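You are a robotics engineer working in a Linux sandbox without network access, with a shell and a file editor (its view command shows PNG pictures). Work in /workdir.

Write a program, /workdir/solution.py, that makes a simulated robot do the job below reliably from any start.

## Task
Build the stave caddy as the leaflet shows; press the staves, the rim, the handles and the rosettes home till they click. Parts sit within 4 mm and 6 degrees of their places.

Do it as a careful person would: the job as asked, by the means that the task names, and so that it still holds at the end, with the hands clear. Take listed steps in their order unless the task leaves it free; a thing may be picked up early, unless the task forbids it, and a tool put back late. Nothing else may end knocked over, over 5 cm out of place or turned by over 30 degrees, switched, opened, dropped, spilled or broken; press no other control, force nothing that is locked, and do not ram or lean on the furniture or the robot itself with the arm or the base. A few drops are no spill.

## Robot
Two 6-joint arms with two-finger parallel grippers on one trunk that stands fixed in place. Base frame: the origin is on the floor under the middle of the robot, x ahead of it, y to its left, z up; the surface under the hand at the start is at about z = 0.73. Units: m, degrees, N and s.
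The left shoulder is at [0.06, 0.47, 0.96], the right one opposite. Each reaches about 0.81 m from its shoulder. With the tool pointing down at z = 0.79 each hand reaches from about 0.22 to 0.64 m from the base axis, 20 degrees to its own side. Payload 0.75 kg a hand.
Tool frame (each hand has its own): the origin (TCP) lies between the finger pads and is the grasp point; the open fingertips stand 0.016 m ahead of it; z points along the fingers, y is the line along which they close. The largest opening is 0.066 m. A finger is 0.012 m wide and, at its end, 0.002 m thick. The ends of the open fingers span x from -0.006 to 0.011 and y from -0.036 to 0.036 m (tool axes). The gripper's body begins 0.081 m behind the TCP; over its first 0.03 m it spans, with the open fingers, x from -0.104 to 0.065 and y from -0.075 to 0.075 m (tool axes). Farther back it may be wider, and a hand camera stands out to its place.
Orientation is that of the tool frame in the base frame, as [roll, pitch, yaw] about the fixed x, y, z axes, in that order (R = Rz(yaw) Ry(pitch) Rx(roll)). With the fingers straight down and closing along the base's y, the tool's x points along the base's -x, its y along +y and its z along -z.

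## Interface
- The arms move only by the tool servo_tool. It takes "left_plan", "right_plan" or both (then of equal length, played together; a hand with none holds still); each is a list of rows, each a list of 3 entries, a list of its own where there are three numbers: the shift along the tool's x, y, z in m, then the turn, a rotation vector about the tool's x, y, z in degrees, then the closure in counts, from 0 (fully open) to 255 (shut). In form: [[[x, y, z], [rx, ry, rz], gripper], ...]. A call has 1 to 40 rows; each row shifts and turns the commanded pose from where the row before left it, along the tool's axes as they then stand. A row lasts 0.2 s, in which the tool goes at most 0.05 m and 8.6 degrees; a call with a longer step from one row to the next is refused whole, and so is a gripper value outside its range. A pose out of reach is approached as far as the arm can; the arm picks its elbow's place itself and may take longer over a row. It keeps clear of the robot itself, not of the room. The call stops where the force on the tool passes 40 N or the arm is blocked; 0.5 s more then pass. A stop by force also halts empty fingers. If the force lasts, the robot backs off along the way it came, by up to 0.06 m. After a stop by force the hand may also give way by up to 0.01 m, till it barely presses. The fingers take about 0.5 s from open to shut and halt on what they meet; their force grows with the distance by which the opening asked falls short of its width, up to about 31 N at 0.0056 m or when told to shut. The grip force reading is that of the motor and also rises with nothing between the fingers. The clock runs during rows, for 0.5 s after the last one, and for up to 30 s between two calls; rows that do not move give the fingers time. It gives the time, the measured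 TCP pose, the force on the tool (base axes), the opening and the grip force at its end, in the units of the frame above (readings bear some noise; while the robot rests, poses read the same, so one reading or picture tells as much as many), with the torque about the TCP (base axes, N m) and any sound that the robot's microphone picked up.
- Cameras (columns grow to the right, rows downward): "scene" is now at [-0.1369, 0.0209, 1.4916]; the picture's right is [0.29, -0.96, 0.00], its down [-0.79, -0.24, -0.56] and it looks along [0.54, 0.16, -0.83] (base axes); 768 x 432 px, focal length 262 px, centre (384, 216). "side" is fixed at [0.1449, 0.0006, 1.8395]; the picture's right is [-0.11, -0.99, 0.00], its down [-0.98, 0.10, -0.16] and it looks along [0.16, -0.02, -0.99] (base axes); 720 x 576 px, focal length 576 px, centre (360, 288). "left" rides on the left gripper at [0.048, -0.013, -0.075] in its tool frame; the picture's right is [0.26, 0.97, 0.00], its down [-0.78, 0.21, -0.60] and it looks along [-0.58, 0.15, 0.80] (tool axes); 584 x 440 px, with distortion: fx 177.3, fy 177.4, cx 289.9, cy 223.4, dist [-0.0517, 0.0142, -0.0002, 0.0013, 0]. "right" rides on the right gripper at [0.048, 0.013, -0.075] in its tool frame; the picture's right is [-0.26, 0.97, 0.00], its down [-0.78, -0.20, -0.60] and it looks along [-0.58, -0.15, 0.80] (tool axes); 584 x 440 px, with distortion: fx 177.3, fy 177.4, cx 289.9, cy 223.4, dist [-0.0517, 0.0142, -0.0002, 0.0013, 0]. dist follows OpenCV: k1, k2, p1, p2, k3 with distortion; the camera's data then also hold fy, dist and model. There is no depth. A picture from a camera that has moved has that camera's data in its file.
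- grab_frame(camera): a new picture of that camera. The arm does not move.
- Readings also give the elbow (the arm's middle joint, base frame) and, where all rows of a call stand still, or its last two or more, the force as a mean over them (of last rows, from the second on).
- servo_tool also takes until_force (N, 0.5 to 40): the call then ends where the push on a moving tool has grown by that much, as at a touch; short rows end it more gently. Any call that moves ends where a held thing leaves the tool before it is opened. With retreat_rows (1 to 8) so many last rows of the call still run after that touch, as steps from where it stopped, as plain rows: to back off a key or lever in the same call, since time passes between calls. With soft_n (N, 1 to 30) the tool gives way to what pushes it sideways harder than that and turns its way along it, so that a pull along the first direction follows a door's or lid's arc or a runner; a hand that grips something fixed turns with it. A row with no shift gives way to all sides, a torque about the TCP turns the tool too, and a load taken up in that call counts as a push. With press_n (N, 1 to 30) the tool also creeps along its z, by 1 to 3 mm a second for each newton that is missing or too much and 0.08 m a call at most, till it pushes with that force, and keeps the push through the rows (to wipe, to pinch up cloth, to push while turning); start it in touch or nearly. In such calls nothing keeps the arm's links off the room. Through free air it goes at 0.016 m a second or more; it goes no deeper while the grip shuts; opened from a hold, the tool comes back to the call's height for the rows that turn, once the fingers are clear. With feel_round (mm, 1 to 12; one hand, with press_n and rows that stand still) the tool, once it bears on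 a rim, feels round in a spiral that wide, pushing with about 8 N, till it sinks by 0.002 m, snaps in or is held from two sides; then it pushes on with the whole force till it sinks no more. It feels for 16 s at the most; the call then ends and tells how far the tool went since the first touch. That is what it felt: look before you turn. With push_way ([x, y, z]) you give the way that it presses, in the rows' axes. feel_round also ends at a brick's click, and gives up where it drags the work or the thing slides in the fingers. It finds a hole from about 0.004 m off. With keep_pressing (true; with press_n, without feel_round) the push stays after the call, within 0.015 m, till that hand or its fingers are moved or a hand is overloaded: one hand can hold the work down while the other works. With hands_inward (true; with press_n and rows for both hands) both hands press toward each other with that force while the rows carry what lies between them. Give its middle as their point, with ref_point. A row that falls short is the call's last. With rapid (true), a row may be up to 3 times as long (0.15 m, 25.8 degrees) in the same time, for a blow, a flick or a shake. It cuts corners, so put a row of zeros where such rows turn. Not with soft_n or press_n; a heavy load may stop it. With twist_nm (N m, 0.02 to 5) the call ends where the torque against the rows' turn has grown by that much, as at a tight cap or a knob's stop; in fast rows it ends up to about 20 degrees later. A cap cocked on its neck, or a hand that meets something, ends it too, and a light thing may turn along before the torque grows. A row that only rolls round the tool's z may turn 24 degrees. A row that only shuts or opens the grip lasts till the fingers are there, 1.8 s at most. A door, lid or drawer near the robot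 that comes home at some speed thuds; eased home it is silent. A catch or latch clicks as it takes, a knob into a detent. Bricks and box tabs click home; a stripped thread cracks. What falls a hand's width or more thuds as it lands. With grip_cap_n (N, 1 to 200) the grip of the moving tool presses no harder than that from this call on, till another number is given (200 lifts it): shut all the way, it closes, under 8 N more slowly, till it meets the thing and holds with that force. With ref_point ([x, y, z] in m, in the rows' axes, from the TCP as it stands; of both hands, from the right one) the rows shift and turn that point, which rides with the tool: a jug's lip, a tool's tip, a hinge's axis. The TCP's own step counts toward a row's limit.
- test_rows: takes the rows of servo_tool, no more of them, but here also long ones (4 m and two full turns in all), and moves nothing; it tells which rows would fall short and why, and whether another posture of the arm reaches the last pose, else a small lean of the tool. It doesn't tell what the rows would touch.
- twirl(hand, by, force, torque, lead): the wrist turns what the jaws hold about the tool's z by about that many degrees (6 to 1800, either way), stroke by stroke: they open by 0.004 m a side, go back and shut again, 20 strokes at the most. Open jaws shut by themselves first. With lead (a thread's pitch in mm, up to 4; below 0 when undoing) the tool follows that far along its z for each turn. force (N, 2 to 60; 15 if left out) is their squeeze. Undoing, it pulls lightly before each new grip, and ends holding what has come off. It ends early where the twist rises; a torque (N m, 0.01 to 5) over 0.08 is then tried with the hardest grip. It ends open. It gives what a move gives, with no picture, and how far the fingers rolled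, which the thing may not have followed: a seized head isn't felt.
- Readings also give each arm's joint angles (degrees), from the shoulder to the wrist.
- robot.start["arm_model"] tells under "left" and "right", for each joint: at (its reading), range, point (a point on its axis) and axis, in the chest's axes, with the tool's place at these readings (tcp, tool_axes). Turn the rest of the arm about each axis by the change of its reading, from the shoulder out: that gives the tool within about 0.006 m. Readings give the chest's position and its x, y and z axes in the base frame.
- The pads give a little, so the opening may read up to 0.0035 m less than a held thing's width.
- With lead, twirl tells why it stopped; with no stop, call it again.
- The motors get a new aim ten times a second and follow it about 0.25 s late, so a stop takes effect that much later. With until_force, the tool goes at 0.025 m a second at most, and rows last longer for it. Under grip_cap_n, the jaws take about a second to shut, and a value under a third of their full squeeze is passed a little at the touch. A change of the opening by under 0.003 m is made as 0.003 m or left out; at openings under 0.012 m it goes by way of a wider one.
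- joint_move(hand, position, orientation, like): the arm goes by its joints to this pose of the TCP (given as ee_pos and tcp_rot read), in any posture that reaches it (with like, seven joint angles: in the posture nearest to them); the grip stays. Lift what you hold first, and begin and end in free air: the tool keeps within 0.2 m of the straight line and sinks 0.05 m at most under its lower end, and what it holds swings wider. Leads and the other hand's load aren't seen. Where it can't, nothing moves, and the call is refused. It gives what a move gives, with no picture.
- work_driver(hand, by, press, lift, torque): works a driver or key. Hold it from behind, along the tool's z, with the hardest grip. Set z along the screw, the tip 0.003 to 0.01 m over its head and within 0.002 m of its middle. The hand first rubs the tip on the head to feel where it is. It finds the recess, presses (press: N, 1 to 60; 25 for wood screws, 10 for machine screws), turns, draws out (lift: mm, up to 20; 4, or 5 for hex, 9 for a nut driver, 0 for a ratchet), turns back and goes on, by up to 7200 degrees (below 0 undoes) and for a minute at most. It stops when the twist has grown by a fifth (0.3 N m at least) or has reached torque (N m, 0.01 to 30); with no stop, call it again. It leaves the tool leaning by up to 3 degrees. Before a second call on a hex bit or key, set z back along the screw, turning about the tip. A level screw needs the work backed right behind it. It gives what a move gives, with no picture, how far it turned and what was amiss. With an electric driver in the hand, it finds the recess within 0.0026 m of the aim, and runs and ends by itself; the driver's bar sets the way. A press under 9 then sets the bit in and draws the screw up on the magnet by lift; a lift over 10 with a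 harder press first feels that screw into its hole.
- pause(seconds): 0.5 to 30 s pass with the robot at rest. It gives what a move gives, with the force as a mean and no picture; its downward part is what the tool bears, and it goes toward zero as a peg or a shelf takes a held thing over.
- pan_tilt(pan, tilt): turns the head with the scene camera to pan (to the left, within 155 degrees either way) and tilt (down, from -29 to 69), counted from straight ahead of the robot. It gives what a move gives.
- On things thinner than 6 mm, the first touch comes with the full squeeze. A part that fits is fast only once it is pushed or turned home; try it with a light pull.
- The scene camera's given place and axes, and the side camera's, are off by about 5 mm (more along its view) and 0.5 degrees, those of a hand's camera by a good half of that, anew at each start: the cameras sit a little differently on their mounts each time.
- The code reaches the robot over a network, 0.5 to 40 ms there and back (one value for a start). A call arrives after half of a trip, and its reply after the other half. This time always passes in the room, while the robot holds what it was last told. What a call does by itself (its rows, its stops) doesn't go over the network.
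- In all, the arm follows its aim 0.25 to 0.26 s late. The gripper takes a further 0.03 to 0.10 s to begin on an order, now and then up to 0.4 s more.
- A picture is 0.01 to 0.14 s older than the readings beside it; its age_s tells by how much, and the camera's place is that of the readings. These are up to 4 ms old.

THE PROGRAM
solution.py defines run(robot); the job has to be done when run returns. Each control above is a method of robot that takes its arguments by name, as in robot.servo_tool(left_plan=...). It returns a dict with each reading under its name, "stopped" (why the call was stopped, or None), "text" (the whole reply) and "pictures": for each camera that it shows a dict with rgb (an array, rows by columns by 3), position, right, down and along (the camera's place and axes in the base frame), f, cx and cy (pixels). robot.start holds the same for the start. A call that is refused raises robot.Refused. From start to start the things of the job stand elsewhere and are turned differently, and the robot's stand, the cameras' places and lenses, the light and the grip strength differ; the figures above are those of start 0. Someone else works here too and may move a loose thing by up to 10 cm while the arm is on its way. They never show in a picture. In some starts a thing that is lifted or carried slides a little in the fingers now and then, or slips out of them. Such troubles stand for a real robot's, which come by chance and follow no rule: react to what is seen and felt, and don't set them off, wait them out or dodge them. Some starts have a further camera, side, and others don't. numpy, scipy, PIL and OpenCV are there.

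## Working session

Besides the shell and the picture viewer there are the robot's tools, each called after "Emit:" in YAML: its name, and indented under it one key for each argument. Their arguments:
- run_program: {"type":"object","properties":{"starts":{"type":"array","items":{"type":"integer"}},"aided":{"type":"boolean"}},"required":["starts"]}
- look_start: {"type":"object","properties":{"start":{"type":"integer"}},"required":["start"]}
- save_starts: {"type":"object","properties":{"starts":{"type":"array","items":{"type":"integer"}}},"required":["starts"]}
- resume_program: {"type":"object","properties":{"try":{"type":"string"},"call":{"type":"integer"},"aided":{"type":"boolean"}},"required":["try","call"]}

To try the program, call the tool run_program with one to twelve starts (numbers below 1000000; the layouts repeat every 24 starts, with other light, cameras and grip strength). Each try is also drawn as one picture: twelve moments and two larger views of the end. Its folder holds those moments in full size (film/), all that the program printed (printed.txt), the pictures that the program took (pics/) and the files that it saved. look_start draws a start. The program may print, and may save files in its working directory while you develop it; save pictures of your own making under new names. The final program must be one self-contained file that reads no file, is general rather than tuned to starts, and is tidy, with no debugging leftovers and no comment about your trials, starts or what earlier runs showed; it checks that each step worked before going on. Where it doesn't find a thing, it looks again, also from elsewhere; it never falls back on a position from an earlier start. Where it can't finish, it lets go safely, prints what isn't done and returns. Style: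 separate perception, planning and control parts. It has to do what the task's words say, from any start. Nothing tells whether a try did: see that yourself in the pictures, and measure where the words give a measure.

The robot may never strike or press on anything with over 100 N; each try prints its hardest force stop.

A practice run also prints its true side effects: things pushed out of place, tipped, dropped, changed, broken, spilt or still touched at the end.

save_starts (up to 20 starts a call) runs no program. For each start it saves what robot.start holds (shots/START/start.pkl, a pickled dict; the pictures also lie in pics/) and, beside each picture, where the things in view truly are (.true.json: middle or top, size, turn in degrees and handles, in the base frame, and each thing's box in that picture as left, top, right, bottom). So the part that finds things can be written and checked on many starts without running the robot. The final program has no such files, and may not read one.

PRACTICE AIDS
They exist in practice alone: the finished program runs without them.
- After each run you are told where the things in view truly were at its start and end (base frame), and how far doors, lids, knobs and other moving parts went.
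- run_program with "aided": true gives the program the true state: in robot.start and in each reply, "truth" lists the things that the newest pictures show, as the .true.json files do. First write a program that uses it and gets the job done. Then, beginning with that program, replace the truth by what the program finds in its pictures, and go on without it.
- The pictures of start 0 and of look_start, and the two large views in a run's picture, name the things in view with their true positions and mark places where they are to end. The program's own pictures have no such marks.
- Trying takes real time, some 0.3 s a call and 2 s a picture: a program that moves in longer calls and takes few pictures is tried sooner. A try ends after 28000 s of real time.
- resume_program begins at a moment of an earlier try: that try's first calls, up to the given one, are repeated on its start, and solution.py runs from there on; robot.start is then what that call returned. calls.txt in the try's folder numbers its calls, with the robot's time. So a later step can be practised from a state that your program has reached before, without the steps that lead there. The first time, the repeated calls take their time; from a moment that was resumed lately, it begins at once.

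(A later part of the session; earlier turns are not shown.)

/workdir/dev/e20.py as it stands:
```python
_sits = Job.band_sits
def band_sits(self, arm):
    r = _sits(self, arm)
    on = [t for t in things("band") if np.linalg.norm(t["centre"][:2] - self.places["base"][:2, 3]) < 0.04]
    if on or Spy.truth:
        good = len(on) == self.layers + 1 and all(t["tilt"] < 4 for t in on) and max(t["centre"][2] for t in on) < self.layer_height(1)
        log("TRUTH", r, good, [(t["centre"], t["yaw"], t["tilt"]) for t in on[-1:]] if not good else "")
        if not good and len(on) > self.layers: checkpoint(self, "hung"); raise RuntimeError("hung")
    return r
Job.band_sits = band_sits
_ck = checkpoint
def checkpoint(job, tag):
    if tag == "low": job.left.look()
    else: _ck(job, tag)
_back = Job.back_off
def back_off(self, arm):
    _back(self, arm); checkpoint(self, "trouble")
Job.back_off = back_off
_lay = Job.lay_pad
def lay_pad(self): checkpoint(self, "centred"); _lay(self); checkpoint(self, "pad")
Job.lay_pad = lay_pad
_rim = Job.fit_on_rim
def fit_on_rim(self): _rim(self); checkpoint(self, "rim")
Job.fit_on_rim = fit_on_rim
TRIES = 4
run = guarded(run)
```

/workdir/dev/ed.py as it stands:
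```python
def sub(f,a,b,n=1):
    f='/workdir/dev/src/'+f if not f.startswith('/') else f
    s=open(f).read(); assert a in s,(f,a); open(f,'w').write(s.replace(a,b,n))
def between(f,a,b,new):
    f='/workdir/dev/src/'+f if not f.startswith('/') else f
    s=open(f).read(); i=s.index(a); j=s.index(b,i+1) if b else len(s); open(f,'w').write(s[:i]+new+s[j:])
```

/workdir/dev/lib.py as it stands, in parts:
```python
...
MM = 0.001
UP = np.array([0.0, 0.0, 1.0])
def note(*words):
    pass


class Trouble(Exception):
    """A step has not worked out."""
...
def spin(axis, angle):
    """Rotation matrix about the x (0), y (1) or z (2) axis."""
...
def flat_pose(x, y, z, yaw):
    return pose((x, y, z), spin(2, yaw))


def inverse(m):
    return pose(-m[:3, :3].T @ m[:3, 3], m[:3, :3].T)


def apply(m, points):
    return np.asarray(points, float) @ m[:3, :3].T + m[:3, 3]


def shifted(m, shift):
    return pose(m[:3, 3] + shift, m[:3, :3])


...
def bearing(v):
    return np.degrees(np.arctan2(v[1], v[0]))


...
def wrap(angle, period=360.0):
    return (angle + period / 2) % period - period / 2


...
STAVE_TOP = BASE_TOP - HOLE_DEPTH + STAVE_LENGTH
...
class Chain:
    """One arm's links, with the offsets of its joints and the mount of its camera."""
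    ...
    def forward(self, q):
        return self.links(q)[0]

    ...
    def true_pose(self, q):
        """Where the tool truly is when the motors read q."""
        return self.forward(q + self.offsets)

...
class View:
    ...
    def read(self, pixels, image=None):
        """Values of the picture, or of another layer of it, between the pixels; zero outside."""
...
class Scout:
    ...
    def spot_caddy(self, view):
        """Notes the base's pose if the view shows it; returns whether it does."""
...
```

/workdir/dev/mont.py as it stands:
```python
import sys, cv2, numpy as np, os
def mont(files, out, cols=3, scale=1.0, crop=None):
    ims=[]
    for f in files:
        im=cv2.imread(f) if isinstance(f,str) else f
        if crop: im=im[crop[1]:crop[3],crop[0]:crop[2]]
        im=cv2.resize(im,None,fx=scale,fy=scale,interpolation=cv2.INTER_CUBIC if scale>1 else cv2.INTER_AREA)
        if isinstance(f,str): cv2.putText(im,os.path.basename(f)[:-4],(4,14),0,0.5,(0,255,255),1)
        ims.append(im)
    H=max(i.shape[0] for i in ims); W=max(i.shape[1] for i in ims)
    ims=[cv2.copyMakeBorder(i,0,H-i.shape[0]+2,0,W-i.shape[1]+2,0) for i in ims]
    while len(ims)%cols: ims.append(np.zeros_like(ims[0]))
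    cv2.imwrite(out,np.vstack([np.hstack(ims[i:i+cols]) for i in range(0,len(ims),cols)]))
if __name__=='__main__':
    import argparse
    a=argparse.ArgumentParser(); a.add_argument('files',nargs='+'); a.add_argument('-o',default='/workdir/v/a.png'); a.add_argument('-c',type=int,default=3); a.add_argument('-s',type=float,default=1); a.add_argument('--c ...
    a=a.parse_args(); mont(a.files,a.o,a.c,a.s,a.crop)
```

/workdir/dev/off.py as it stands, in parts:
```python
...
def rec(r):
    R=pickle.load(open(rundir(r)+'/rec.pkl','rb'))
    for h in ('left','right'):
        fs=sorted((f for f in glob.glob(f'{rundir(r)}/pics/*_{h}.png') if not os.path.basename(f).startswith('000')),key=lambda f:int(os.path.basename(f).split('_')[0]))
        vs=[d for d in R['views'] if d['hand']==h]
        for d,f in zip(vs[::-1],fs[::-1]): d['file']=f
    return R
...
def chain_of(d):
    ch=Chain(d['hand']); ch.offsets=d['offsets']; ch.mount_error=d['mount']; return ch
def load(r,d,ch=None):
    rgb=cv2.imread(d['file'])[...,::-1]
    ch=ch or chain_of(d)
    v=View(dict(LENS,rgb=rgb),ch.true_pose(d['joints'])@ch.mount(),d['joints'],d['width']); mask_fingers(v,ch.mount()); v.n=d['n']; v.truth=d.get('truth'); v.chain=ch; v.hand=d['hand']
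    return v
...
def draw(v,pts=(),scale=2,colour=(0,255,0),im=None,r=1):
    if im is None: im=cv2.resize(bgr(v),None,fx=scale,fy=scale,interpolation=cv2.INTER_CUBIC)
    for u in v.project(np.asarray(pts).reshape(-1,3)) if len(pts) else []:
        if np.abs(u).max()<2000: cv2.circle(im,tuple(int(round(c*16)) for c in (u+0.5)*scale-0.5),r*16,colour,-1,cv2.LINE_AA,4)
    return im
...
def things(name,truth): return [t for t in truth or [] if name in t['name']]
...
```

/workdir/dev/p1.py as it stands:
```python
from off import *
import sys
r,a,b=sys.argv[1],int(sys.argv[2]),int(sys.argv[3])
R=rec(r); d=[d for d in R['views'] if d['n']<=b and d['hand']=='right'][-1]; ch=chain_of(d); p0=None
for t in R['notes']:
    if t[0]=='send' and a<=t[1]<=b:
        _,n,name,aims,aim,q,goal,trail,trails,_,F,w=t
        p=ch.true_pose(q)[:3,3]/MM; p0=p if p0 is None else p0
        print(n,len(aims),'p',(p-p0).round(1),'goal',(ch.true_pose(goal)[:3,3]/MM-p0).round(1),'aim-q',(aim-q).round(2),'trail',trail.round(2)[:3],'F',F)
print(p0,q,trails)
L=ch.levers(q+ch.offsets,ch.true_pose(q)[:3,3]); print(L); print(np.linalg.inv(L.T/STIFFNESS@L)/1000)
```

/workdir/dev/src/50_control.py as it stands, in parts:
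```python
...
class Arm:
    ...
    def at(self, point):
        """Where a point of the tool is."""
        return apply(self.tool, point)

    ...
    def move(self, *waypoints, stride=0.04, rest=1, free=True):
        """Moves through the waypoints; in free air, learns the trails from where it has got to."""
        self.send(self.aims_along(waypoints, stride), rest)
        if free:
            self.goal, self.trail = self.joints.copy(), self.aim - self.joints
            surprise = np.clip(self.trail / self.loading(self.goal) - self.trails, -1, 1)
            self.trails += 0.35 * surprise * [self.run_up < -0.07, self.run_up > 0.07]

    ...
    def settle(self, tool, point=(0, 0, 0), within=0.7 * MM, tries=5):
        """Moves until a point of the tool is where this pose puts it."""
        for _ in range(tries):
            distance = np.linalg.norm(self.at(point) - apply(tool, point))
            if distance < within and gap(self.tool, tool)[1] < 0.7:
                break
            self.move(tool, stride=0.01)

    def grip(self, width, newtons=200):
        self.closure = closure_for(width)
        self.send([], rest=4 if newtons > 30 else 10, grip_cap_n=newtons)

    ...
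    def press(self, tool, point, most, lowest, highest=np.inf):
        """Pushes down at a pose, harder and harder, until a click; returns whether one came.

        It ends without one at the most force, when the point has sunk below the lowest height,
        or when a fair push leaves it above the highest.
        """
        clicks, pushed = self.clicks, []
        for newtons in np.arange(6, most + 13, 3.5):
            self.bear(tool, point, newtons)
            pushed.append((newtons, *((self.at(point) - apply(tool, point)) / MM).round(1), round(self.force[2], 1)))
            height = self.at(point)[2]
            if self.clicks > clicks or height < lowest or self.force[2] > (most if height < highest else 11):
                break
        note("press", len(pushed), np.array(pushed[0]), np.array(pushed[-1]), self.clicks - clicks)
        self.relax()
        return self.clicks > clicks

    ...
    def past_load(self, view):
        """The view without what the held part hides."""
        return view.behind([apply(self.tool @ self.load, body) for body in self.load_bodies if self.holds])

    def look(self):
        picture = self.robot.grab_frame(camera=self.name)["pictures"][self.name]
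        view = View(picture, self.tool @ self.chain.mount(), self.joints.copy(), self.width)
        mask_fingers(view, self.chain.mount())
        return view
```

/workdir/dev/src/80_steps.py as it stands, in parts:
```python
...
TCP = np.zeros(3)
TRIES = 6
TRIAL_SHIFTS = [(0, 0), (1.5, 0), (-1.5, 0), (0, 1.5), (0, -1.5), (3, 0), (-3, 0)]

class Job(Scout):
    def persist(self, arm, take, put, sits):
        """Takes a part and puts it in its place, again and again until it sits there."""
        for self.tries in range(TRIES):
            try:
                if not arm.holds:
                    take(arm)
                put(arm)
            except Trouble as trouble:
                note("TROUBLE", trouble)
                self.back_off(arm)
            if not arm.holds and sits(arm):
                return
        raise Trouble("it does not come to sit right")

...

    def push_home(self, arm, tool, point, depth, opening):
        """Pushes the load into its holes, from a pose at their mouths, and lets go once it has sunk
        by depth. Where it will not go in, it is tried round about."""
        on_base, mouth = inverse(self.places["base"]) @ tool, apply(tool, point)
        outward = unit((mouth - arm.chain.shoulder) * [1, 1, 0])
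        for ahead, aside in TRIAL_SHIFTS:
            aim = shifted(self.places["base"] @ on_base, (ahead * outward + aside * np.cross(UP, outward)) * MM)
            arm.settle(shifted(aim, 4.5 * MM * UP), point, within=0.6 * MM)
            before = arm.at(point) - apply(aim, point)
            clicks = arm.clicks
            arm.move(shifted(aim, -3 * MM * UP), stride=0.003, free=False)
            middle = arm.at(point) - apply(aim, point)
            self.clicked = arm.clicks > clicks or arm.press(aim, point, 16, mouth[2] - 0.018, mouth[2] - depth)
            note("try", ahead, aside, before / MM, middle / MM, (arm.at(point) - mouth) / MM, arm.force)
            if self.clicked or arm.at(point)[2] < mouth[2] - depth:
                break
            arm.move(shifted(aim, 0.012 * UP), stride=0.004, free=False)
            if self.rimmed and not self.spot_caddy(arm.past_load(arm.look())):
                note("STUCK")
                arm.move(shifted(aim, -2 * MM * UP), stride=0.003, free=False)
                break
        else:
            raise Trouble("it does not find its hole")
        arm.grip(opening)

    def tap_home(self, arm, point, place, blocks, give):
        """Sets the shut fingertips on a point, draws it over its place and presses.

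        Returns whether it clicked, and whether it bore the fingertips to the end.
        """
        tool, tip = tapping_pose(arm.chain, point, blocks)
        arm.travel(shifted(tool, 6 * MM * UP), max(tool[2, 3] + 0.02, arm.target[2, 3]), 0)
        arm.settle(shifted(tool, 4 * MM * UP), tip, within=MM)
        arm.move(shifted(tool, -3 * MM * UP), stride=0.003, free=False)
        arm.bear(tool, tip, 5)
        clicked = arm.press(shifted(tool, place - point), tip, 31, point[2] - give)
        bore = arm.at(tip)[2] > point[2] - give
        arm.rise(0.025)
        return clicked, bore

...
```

View /workdir/v/a.png

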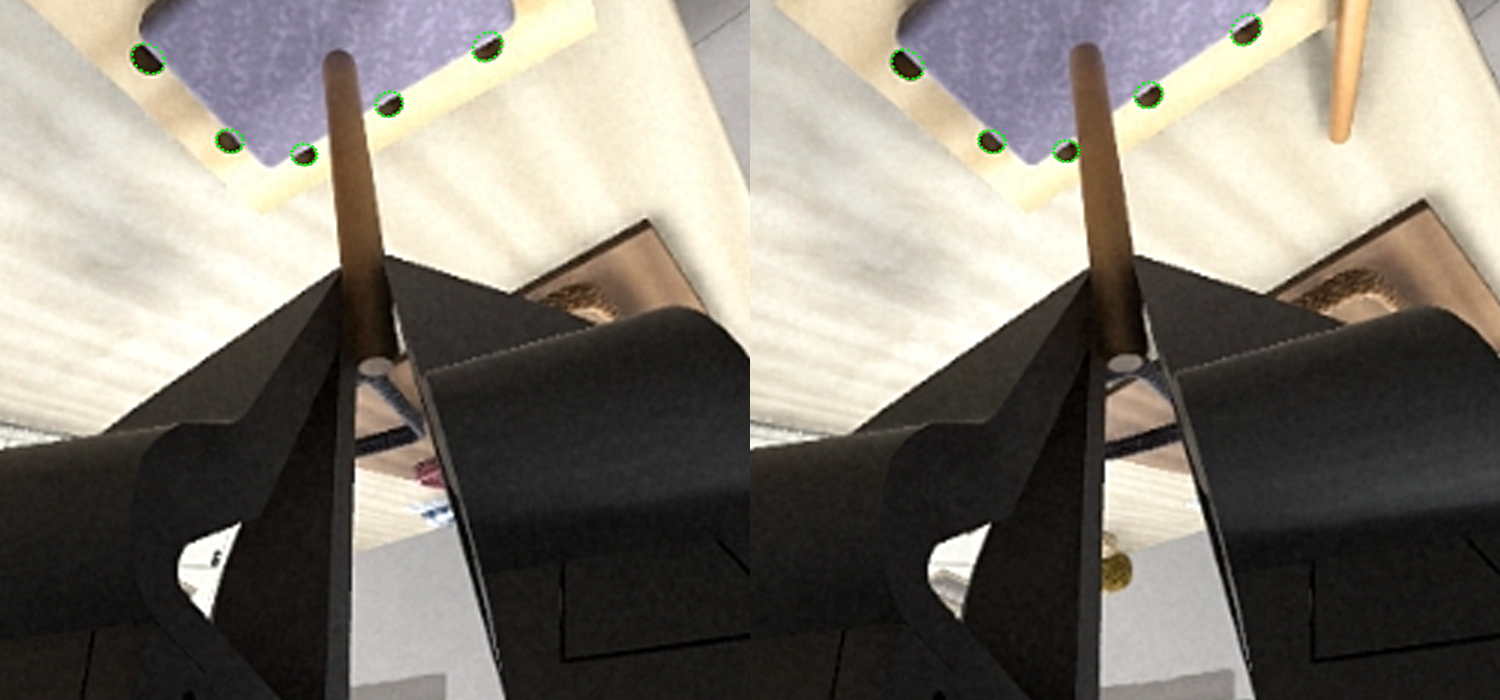

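```bash
cd /workdir/dev && cat > s2.py <<'E'
from off import *
import re,sys
for run in sys.argv[1:]:
  X=[]
  for f in sorted(glob.glob('/workdir/runs/%s_*'%run)):
    log=open(f+'/log.txt').read(); R=rec(f); S={t[1]:t for t in R['notes'] if t[0]=='send'}
    for m in re.finditer(r'\[(\d+)\] held \[(.*?)\].*?\[(\d+)\] try 0 0 \[(.*?)\] \[(.*?)\] \[(.*?)\]',log,re.S):
        n0,n1=int(m.group(1)),int(m.group(3)); b,mid,e=(np.array(m.group(k).split(),float) for k in (4,5,6))
        t=S[n1]; ch=Chain('right'); p=ch.forward(t[5])[:3,3]; A=spin(2,bearing(p-ch.shoulder))
        X.append((*(b@A),*(mid@A),e[2],n1-n0,np.linalg.norm((p-ch.shoulder)[:2])))
  X=np.array(X); print(run,len(X),'before',X[:,:3].mean(0),X[:,:3].std(0),'middle',X[:,3:6].mean(0),X[:,3:6].std(0),'calls',X[:,7].mean(), 'drift',(X[:,3:5]-X[:,:2]).mean(0),(X[:,3:5]-X[:,:2]).std(0))
  print('straight in',(X[:,5]<-2).mean(),'ok',(X[:,6]<-5.5).mean())
  print(X[X[:,5]>-1].round(1))
E
python s2.py 043 | cut -c1-220; python s2.py 040 | head -2 | cut -c1-220; python p1.py 043_start4 340 349 | head -10 | cut -c1-170
```

```text
043 83 before [-0.06 -0.14  4.45] [1.02 0.63 0.84] middle [ 0.44 -0.12 -2.5 ] [0.93 0.6  1.13] calls 10.783132530120483 drift [0.5  0.03] [1.22 0.86]
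straight in 0.7590361445783133 ok 0.9518072289156626
[[  2.1  -0.4   5.6   2.8   0.7   1.4   1.2  10.    0.6]
 [ -0.9   0.9   2.6   3.8   0.6   1.7   0.6  10.    0.6]
 [ -0.9   0.3   3.7   2.4   0.4   0.5  -0.2  10.    0.5]
 [  1.   -0.7   5.7   1.7  -0.   -0.8 -11.8  12.    0.5]
 [  0.9   0.2   4.8   3.2   0.4   1.5   1.2  10.    0.5]]
040 62 before [-0.02  0.02  3.97] [0.96 0.5  0.88] middle [ 0.41  0.09 -2.27] [1.11 0.55 1.25] calls 9.258064516129032 drift [0.44 0.07] [1.29 0.79]
straight in 0.5645161290322581 ok 0.9838709677419355
340 3 p [0. 0. 0.] goal [ 0.6 -0.4  0.7] aim-q [ 0.01 -0.58 -0.26  0.15 -0.04  0.05] trail [ 0.14 -0.52 -0.2 ] F [0.2 0.4 0.5]
341 1 p [1.9 0.7 2.9] goal [ 0.6 -0.4  1.2] aim-q [-0.2  -1.84 -0.69  0.2  -0.07 -0.06] trail [-0.23 -1.91 -0.88] F [ 1.   0.7 -1.5]
342 1 p [ 0.7 -2.2  0.3] goal [ 0.6 -0.4  1.2] aim-q [-0.03 -0.5  -0.44  0.12 -0.21  0.18] trail [-0.13 -0.54 -0.22] F [-0.5 -0.2  0.6]
343 1 p [ 1.4 -0.9  1.8] goal [ 0.6 -0.4  1.2] aim-q [ 0.19 -0.5  -0.65  0.32 -0.47  0.12] trail [ 0.14 -0.51 -0.82] F [-0.9 -2.2  1. ]
344 1 p [1.1 0.3 1.9] goal [ 0.6 -0.4  1.2] aim-q [ 0.23 -0.5  -0.16 -0.05 -0.25  0.22] trail [ 0.18 -0.5  -0.3 ] F [-0.5 -0.4  0.7]
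345 1 p [0.9 0.2 1.5] goal [ 0.6 -0.4  1.2] aim-q [ 0.23 -0.51 -0.19 -0.22 -0.17  0.19] trail [ 0.19 -0.5  -0.25] F [ 0.4 -0.2  1.4]
346 3 p [ 1.4  1.6 -1.8] goal [ 0.6 -0.4 -6.3] aim-q [ 0.22 -0.11 -0.06 -0.27 -0.19  0.19] trail [ 0.21 -0.52 -0.23] F [-0.7 -1.5  6.8]
347 4 p [ 0.7  0.5 -2.3] goal [ 0.6 -0.4 -1.8] aim-q [ 0.12  0.05  0.2   0.02  0.55 -0.15] trail [ 0.21 -0.52 -0.23] F [0.2 1.5 9.4]
348 2 p [ 0.4 -0.  -2.4] goal [ 0.6 -0.4 -2.3] aim-q [ 0.14  0.49  0.57 -0.13  0.68  0.25] trail [ 0.21 -0.52 -0.23] F [ 1.2  1.8 12.7]
349 2 p [ 0.7  0.8 -2.1] goal [ 0.6 -0.4 -2.3] aim-q [-0.01 -1.18 -0.54 -0.15  0.11  0.06] trail [ 0.21 -0.52 -0.23] F [ 0.   0.9 -0.1]
```

```bash
cd /workdir/dev && python - <<'E'
from ed import *
between('80_steps.py','    def push_home(','    def tap_home(','''    def push_home(self, arm, tool, point, depth, opening):
        """Pushes the load into its holes, from a pose at their mouths, and lets go once it has sunk by depth.

        It is not pressed where the hand has landed wide; after each miss it is aimed a little differently.
        """
        mouth = apply(tool, point)
        ahead, aside = TRIAL_SHIFTS[self.misses % len(TRIAL_SHIFTS)]
        aim = shifted(tool, spin(2, bearing(mouth - arm.chain.shoulder)) @ (ahead, aside, 0) * MM)
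        clicks = arm.clicks
        for _ in range(4):
            arm.settle(shifted(aim, 4.5 * MM * UP), point, within=MM, tries=3)
            before = arm.at(point) - apply(aim, point)
            arm.move(shifted(aim, -3 * MM * UP), stride=0.003, free=False)
            miss = arm.at(point) - apply(aim, point)
            note("land", before / MM, miss / MM)
            if miss[2] < -0.7 * MM or np.linalg.norm(miss[:2]) < 1.4 * MM:
                break
            arm.move(shifted(aim, 8 * MM * UP), stride=0.004, free=False)
        self.clicked = arm.clicks > clicks or arm.press(aim, point, 16, mouth[2] - 0.018, mouth[2] - depth)
        note("try", ahead, aside, before / MM, miss / MM, (arm.at(point) - mouth) / MM, arm.force)
        if not self.clicked and arm.at(point)[2] > mouth[2] - depth:
            self.misses += 1
            arm.move(shifted(aim, 0.012 * UP), stride=0.004, free=False)
            if not self.rimmed or self.spot_caddy(arm.past_load(arm.look())):
                raise Trouble("it has missed its hole")
            # The caddy has come along, so the pin is in its hole after all.
            note("STUCK")
            arm.move(shifted(aim, -2 * MM * UP), stride=0.003, free=False)
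        arm.grip(opening)

''')
sub('80_steps.py','TRIAL_SHIFTS = [(0, 0), (1.5, 0), (-1.5, 0), (0, 1.5), (0, -1.5), (3, 0), (-3, 0)]','TRIAL_SHIFTS = [(-0.4, 0), (-0.4, 0), (-1.9, 0), (1.1, 0), (-0.4, 1.5), (-0.4, -1.5)]')
sub('80_steps.py','''        for self.tries in range(TRIES):
''','''        self.misses = 0
        for self.tries in range(TRIES):
''')
sub('80_steps.py','TRIES = 6','TRIES = 10')
sub('50_control.py','else 11):','else 9):')
E
sed -i 's/^TRIES = 4/TRIES = 7/' e20.py
cd /workdir/runs; for s in 0 16 22 3; do grep -B4 -A1 "held thing left" 043_start$s/log.txt | grep -v ">>" | cut -c1-260; echo; done; grep -h "held thing left" 043_start0/log.txt | head -1 | cut -c1-400
```

```text
[84] stave 0 hole 0 1.0 15.0
[86] racked [0.9  0.06 0.  ] 0.503 0.556
[90] closed 0.007 [-0.49  0.08 -0.34]
[93] caddy [-0.13  0.18  0.  ] 0.001 [1.] [1.   1.   1.   1.   1.   1.   1.   1.   0.91 1.  ]
[94] TROUBLE the right arm was stopped: stopped in row 8 (right hand): the held thing left the tool; the commanded pose is now the measured one
[97] checkpoint trouble

[589] checkpoint band
[593] band grip [342.75 221.97 738.  ] 0.0 0.975 0.0 [-18.   48.   21.1]
[595] band again [ 0.26 -0.8   0.  ] 0.635
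[598] closed 0.006 [0.76 0.07 0.72]
[600] TROUBLE the left arm was stopped: stopped in row 8 (left hand): the held thing left the tool; the commanded pose is now the measured one
[603] checkpoint trouble
--
[636] checkpoint band
[639] rim grip [ 316.36 -248.98  749.36] 0.961 0.0 [ 0.  40.5  7.6]
[641] rim again [-0.05  0.36  0.12] 0.251 0.978
[647] closed 0.022 [ 0.79  0.25 -0.44]
[648] TROUBLE the right arm was stopped: stopped in row 7 (right hand): the held thing left the tool; the commanded pose is now the measured one
[651] checkpoint trouble

[464] checkpoint stave
[469] band grip [509.2  145.81 738.  ] 0.0 0.931 0.0 [18.  48.  21.1]
[471] band again [-1.03  0.94  0.  ] 0.603
[477] closed 0.007 [ 0.43  0.85 -2.45]
[479] TROUBLE the left arm was stopped: stopped in row 8 (left hand): the held thing left the tool; the commanded pose is now the measured one
[482] checkpoint trouble

[363] checkpoint stave
[368] band grip [454.8 246.4 738. ] 0.0 0.973 0.0 [18.  48.  21.1]
[370] band again [-0.71  0.43  0.  ] 0.708
[373] closed 0.006 [-0.05  0.47 -0.05]
[374] TROUBLE the left arm was stopped: stopped in row 6 (left hand): the held thing left the tool; the commanded pose is now the measured one
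[377] checkpoint trouble

[94]    >> stopped in row 8 (right hand): the held thing left the tool; the commanded pose is now the measured one
```

```bash
cd /workdir/dev && cat src/60_plan.py
```

```text
# ======================================================================================
# Planning
# ======================================================================================

SAFE_HEIGHT, TOP_HEIGHT = 0.875, 0.91
FINGERTIP = 16.6 * MM
# Cross-sections of a finger: z, the span of x, and the span of y from its inner face (mm).
FINGER_SECTIONS = np.array([(16.6, -6, 6, 0, 2), (5, -7, 10, 0, 7), (-10, -12, 14, 2, 14), (-26, -18, 18, 4, 22),
                            (-45, -25, 27, 6, 30), (-65, -30, 27, 6, 42)])
# The gripper's rail, its camera and what stands out behind: spans of x, y and z (mm).
BODY_BOXES = [((-30, 30), (-75, 75), (-111, -81)), ((0, 68), (-36, 36), (-120, -72)),
              ((-104, 0), (-36, 36), (-120, -81)), ((-45, 45), (-45, 45), (-220, -120))]


@functools.lru_cache(None)
def hand_points(width):
    """Points on the surface of a hand with this opening, in the tool frame."""
    points = []
    for z in np.r_[np.linspace(16.6, -14, 9), -20, -26, -35, -45, -55, -65]:
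        x0, x1, y0, y1 = (np.interp(-z, -FINGER_SECTIONS[:, 0], column) for column in FINGER_SECTIONS.T[1:])
        ring = [(x0, y0), (x0, (y0 + y1) / 2), (0.5 * x0, y1), (0, y1), (0.5 * x1, y1), (x1, (y0 + y1) / 2), (x1, y0), (0, y0)]
        points += [(x, side * (y + width / MM / 2), z) for x, y in ring for side in (-1, 1)]
    for box in BODY_BOXES:
        points += itertools.product(*(np.linspace(low, high, int((high - low) / 16) + 2) for low, high in box))
    return np.array(points) * MM


class Block:
    """Something to keep clear of: an upright prism with rounded corners, hollow if it has a wall."""

    def __init__(self, place, half, top, radius=0.0, wall=None):
        self.inward, self.half, self.top, self.radius, self.wall = inverse(place), half, top, radius, wall

    def distance(self, points):
        local = apply(self.inward, points)
        aside = box_distance(local[..., 0], local[..., 1], *self.half, self.radius)
        if self.wall:
            aside = np.abs(aside + self.wall / 2) - self.wall / 2
        above = points[..., 2] - self.top
        return np.hypot(np.maximum(aside, 0), np.maximum(above, 0)) + np.minimum(np.maximum(aside, above), 0)


def post(point, radius, top):
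    return Block(pose(point), (radius, radius), top, radius)


PLATFORM_EDGE = 0.183
PLATFORM = Block(pose(), (PLATFORM_EDGE, 0.7), 0.845)


def clearance(tool, width, blocks):
    points = apply(tool, hand_points(width))
    return min(block.distance(points).min() for block in [PLATFORM, *blocks])


def ease(chain, tool, width, blocks=(), lift=0.0):
    """How well a pose suits the arm, also when lifted: up to 1 with reach and room to spare, below 0 without."""
    reach = min(chain.margin(tool), chain.margin(shifted(tool, lift * UP)), 10) / 10
    if reach < -1:
        return reach - 10
    room = min(clearance(tool, width, blocks) / (6 * MM), 1)
    return 0.8 * min(reach, room) + 0.1 * (reach + room)


def best_transfer(chain, grips, width, starts, ends):
    """The easiest way to take a part from one place to another.

    grips are tool poses in the part's frame, each with a price. starts and ends each hold the part's
    poses that are as good as one another, the blocks there and the lift needed.
    Returns the ease, the grip and the part's poses at the start and at the end.
    """
    plans = []
    for grip, price in grips:
        chosen = [max(((ease(chain, place @ grip, width, blocks, lift) - 0.05 * twist(chain, place @ grip), place)
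                       for place in places), key=lambda choice: choice[0]) for places, blocks, lift in (starts, ends)]
        eases = [choice[0] for choice in chosen]
        plans.append((0.8 * min(eases) + 0.1 * sum(eases) - price, grip, chosen[0][1], chosen[1][1]))
    return max(plans, key=lambda plan: plan[0])


def twist(chain, tool):
    """How far the wrist is rolled, in quarter turns."""
    return np.abs(chain.solve(tool)[[3, 5]]).sum() / 90


def either_way(place):
    return [place, place @ flat_pose(0, 0, 0, 180)]


def any_way(place):
    return [place @ flat_pose(0, 0, 0, yaw) for yaw in range(0, 360, 10)]


def grip_at(place, rotation, point):
    """The tool pose with this rotation that has a point of the tool at a place."""
    return pose(place - rotation @ point, rotation)


def lowest_corner(lean):
    """The fingertips' lowest point in a hand that leans."""
    return np.array([6 * MM * np.clip(lean / 3, -1, 1), 0, FINGERTIP])


def viewpoint(chain, target, distance, turn=0.0, lean=0.0, side=0.0, floor=SAFE_HEIGHT):
    """A tool pose from which the camera has the target in its clear view; None if there is none."""
    out = bearing(target - chain.shoulder)
    for back, extra in itertools.product((0, 0.03, 0.06, 0.1), sorted(range(-32, 60, 4), key=lambda e: abs(e - 1))):
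        rotation = from_rotvec(side * heading(out)) @ hand_down(out + turn, lean + extra, out)
        eye = target - (distance + back) * rotation @ unit([-0.1, 0, 1])
        tool = pose(eye - rotation @ chain.mount()[:3, 3], rotation)
        if tool[2, 3] > floor and eye[0] > 0.2 and chain.margin(tool) > 3:
            return tool
    return None


def work_spot(points, room, base):
    """Where both arms reach the base best, and a spot farther out for turning it on the way."""
    labels, _ = ndimage.label(room > 0.04)
    own = labels == labels.ravel()[np.linalg.norm((points - base[:3, 3])[..., :2], axis=-1).argmin()]

    def nearest(ideal, wanted):
        cost = np.linalg.norm(points[..., :2] - ideal, axis=-1) + 3 * np.maximum(wanted - room, 0) + ~own
        return flat_pose(*points.reshape(-1, 3)[cost.argmin(), :2], BASE_TOP, -10)

    spot = nearest((0.31, -0.02), 0.072)
    return spot, nearest(spot[:2, 3] + (0.09, 0), 0.088)


def plan_haul(chain, start, end):
    """Merit, grip and opening for hauling the base by two fingertips set into two of its holes."""
    plans = []
    for (a, b), lean in itertools.product(itertools.permutations(STAVE_HOLES, 2), (41, 36, 31)):
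        width = round(np.linalg.norm(b - a) - 2 * MM, 4)
        if 0.03 < width < 0.06:
            grip = grip_at((a + b) / 2, hand_down(bearing(b - a) - 90, lean), lowest_corner(lean))
            tools = [blend(start, end, share) @ grip for share in (0, 0.5, 1)]
            worst = min(ease(chain, tool, width, lift=0.03) for tool in tools)
            price = (41 - lean) / 40 + 0.3 * (width < 0.05) + 0.1 * max(twist(chain, tool) for tool in tools)
            plans.append((min(worst, 0.6) - price, grip, width))
    return max(plans, key=lambda plan: plan[0])


def pad_grips():
    """Grips across the pad's width, with the fingertips just above its underside."""
    return [(grip_at(np.array([x, 0, 3]) * MM, hand_down(0, lean), lowest_corner(lean)), abs(lean) / 150 + abs(x) / 100)
            for x in (0, -12, 12, -24, 24) for lean in range(-30, 31, 6)]


def band_grips():
    """Grips of a band's long wall that come between two staves and have its nearer end under the camera."""
    return [(grip_at(np.array([x, 48, 4.5]) * MM, hand_down(yaw, lean), lowest_corner(lean) * [0.5, 0, 1]), abs(lean) / 100)
            for x, yaw in ((-18, 0), (18, 180)) for lean in range(-32, 41, 8)]


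def rim_grips():
    """Grips across a long bar of the rim, with the fingertips just above its underside."""
    return [(grip_at(np.array([0, 40.5, -9]) * MM, hand_down(yaw, lean), lowest_corner(lean)), abs(lean) / 100)
            for yaw in (0, 180) for lean in range(-32, 41, 8)]


def handle_grips():
    """Grips of a handle's faces, with the fingertips just above its underside."""
    return [(grip_at(4 * MM * UP, hand_down(0, lean), lowest_corner(lean)), abs(lean) / 100) for lean in range(-24, 33, 8)]


def rosette_grips():
    """Grips across a rosette's petals."""
    return [(grip_at((ROSETTE_PIN + 3 * MM) * UP, hand_down(0, lean), lowest_corner(lean) * [0.5, 0, 1]), abs(lean) / 100)
            for lean in range(-24, 33, 8)]


def stave_grip(chain, stations):
    """Tool poses, with one lean, for holding a stave by its top; stations hold top, opening, blocks and lift."""
    plans = []
    for lean in range(10, 46, 5):
        chosen = []
        for top, width, blocks, lift in stations:
            tools = [(pose(top - 5 * MM * UP, hand_down(bearing(top - chain.shoulder) + turn, lean)), abs(turn) / 150)
                     for turn in range(-36, 37, 9)]
            chosen.append(max(((ease(chain, tool, width, blocks, lift) - price, tool) for tool, price in tools),
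                              key=lambda choice: choice[0]))
        plans.append((min(choice[0] for choice in chosen) - abs(lean - 15) / 100, [choice[1] for choice in chosen]))
    return max(plans, key=lambda plan: plan[0])


def easiest(chain, tools, width, blocks=(), lift=0.06):
    """Of some tool poses, the one that suits the arm best."""
    return max(tools, key=lambda tool: ease(chain, tool, width, blocks, lift) - 0.15 * twist(chain, tool))


def holding_pose(chain, top, load, blocks):
    """The tool pose for holding a stave upright with its top at a place."""
    tools = [flat_pose(*top - STAVE_LENGTH * UP, yaw) @ inverse(load) for yaw in range(0, 360, 9)]
    return easiest(chain, tools, 0.02, blocks, 0.11)


def tapping_pose(chain, point, blocks):
    """The tool pose for pressing on a point with the shut fingertips, and the point of the tool that presses."""
    out = bearing(point - chain.shoulder)
    plans = []
    for turn, lean in itertools.product(range(-60, 61, 15), range(0, 41, 8)):
        tip = lowest_corner(lean) * [0.6, 0, 1]
        tool = grip_at(point, hand_down(out + turn, lean), tip)
        easy = ease(chain, shifted(tool, 6 * MM * UP), 0.0, blocks, 0.03)
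        plans.append((easy - 0.15 * twist(chain, tool) - lean / 150, tool, tip))
    return max(plans, key=lambda plan: plan[0])[1:]
```

```bash
cd /workdir/dev && cat > h1.py <<'E'
from off import *
import re,sys
ims=[]
for f in sorted(glob.glob('/workdir/runs/%s_*'%sys.argv[1])):
    log=open(f+'/log.txt').read(); R=rec(f); V=[d for d in R['views'] if d['hand']=='left']
    for m in re.finditer(r'\[(\d+)\] held band \[([^\n]*?)\] \[([^\n]*?)\]\n(?:(?!held band).)*?\[(\d+)\] set \[(.*?)\].*?TRUTH (\w+) (\w+)',log,re.S):
        n0,n=int(m.group(1)),int(m.group(4)); row=[]
        for d in ([d for d in V if d['n']==n0][0],[d for d in V if d['n']>n][0]):
            b=things('base',d['truth'])[0]; T=chain_of(d).true_pose(d['joints'])
            t=max((t for t in things('band',d['truth']) if np.linalg.norm(np.subtract(t['centre'],b['centre'])[:2])<0.06),key=lambda t:t['centre'][2])
            B=flat_pose(*b['centre'][:2],STAVE_TOP,b['yaw'])
            if apply(inverse(B),T[:3,3])[1]<0: B=B@flat_pose(0,0,0,180)
            s=np.sign(apply(inverse(B),T[:3,3])[0])
            row.append('%s yaw %3.0f tilt %2d'%((apply(inverse(B),t['centre'])/MM*[s,1,1]).round(0),wrap(t['yaw']-b['yaw'],180)*s,t['tilt']))
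        print(f[-2:],n,m.group(7),'held',np.array(m.group(2).split(),float).round(0),m.group(3),'set',np.array(m.group(5).split(),float).round(1),'| hover',row[0],'| low',row[1],'w%.1f'%(d['width']/MM))
        if m.group(7)=='False' or len(sys.argv)>2 and n in map(int,sys.argv[2:]):
            im=draw(load(f,d),scale=1)[:345]; cv2.putText(im,'%s %d'%(f[-7:],d['n']),(5,15),0,0.5,(0,255,255)); ims.append(im)
while len(ims)%3: ims.append(ims[0]*0)
if ims: cv2.imwrite('/workdir/v/a.png',np.vstack([np.hstack(ims[i:i+3]) for i in range(0,len(ims),3)]))
E
python h1.py 043
```

```text
12 469 True held [-1.  3. -0. -1.  1.] 0.63 0.8  set [ 0.8 -0.5 -0.6] | hover [ 1.  1. 30.] yaw  -0 tilt  1 | low [1. 2. 2.] yaw  -0 tilt  4 w9.0
12 497 True held [  3.   1. -12.  11.  -1.] 0.54 0.61 set [ 1.8  0.3 -0.6] | hover [ 1. -2. 29.] yaw   2 tilt  1 | low [-0.  0.  0.] yaw   2 tilt  6 w9.2
12 523 True held [  3.   1. -13.  -4.  -0.] 0.5  0.65 set [-0.4 -0.1  0.2] | hover [-1. -5. 31.] yaw   1 tilt  0 | low [-1.  1.  1.] yaw  -0 tilt  9 w9.2
12 551 False held [-1. -1. -0. -3.  2.] 0.77 0.71 set [0.  0.5 0. ] | hover [ 1. -1. 30.] yaw   2 tilt  0 | low [1. 3. 2.] yaw  -0 tilt  8 w9.2
16 526 True held [ 0.  0. -2.  2. -1.] 0.83 0.84 set [ 0.4 -0.2  0.1] | hover [ 4. -2. 33.] yaw  -0 tilt  1 | low [ 1.  1. -2.] yaw  -0 tilt  8 w10.3
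16 553 True held [ 0. -1.  0. -4. -1.] 0.68 0.75 set [-0.7 -0.1 -2.8] | hover [ 1. -0. 25.] yaw  -0 tilt  3 | low [ -1.   0. -57.] yaw  -1 tilt  0 w8.8
16 582 True held [ 0.  1. -4.  2.  0.] 0.6  0.65 set [-0.  -2.3 -1.5] | hover [ 3. -3. 32.] yaw  -0 tilt  0 | low [1. 1. 1.] yaw  -0 tilt  5 w10.0
16 629 True held [ 0. -1.  2. -2.  1.] 0.65 0.49 set [-0.5  0.2 -1.7] | hover [ 3. -2. 29.] yaw  -0 tilt  1 | low [  1.  -1. -21.] yaw  -0 tilt  0 w8.8
t2 413 False held [-1.  0.  1.  1.  0.] 0.81 0.81 set [-0.1 -0.4  0.5] | hover [ 1. -0. 31.] yaw  -0 tilt  0 | low [-1.  2.  0.] yaw  -0 tilt  8 w9.6
t3 404 True held [ 1. -0. -1.  1.  0.] 0.87 0.88 set [1.5 1.  1.2] | hover [ 5.  1. 28.] yaw   1 tilt  1 | low [  0.   0. -75.] yaw   0 tilt  0 w9.7
t3 437 True held [ 0. -0.  0. -0.  0.] 0.7  0.69 set [ 2.  -3.4  1.9] | hover [ 5. -4. 31.] yaw  -0 tilt  2 | low [1. 1. 2.] yaw  -0 tilt  1 w9.0
t3 500 True held [-1.  0.  2. -0.  0.] 0.71 0.71 set [0.1 0.  3.4] | hover [ 4. -6. 34.] yaw  -0 tilt  2 | low [  2.  -2. -39.] yaw  -0 tilt  0 w10.0
t3 529 True held [-1. -0.  1. -0.  1.] 0.74 0.69 set [ 1.2 -0.4  0.7] | hover [ 1. -1. 33.] yaw  -0 tilt  1 | low [ 1.  1. -4.] yaw  -0 tilt  5 w9.7
t4 474 False held [ 1. -0. -0. -1. -1.] 0.84 0.83 set [-0.9 -1.8  0.1] | hover [ 1. -0. 32.] yaw   1 tilt  0 | low [-1.  3. -9.] yaw  -0 tilt 20 w9.6
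t7 406 True held [-1. -0.  1. -1.  0.] 0.87 0.85 set [-0.2 -0.7 -1.6] | hover [-0. -2. 31.] yaw  -0 tilt  0 | low [  1.  -1. -75.] yaw   1 tilt  0 w8.9
t7 435 False held [ 0. -2.  1. -2.  0.] 0.73 0.62 set [-0.2 -0.5 -1. ] | hover [ 1. -0. 30.] yaw  -0 tilt  1 | low [  1.  12. -26.] yaw   1 tilt 38 w9.1
```

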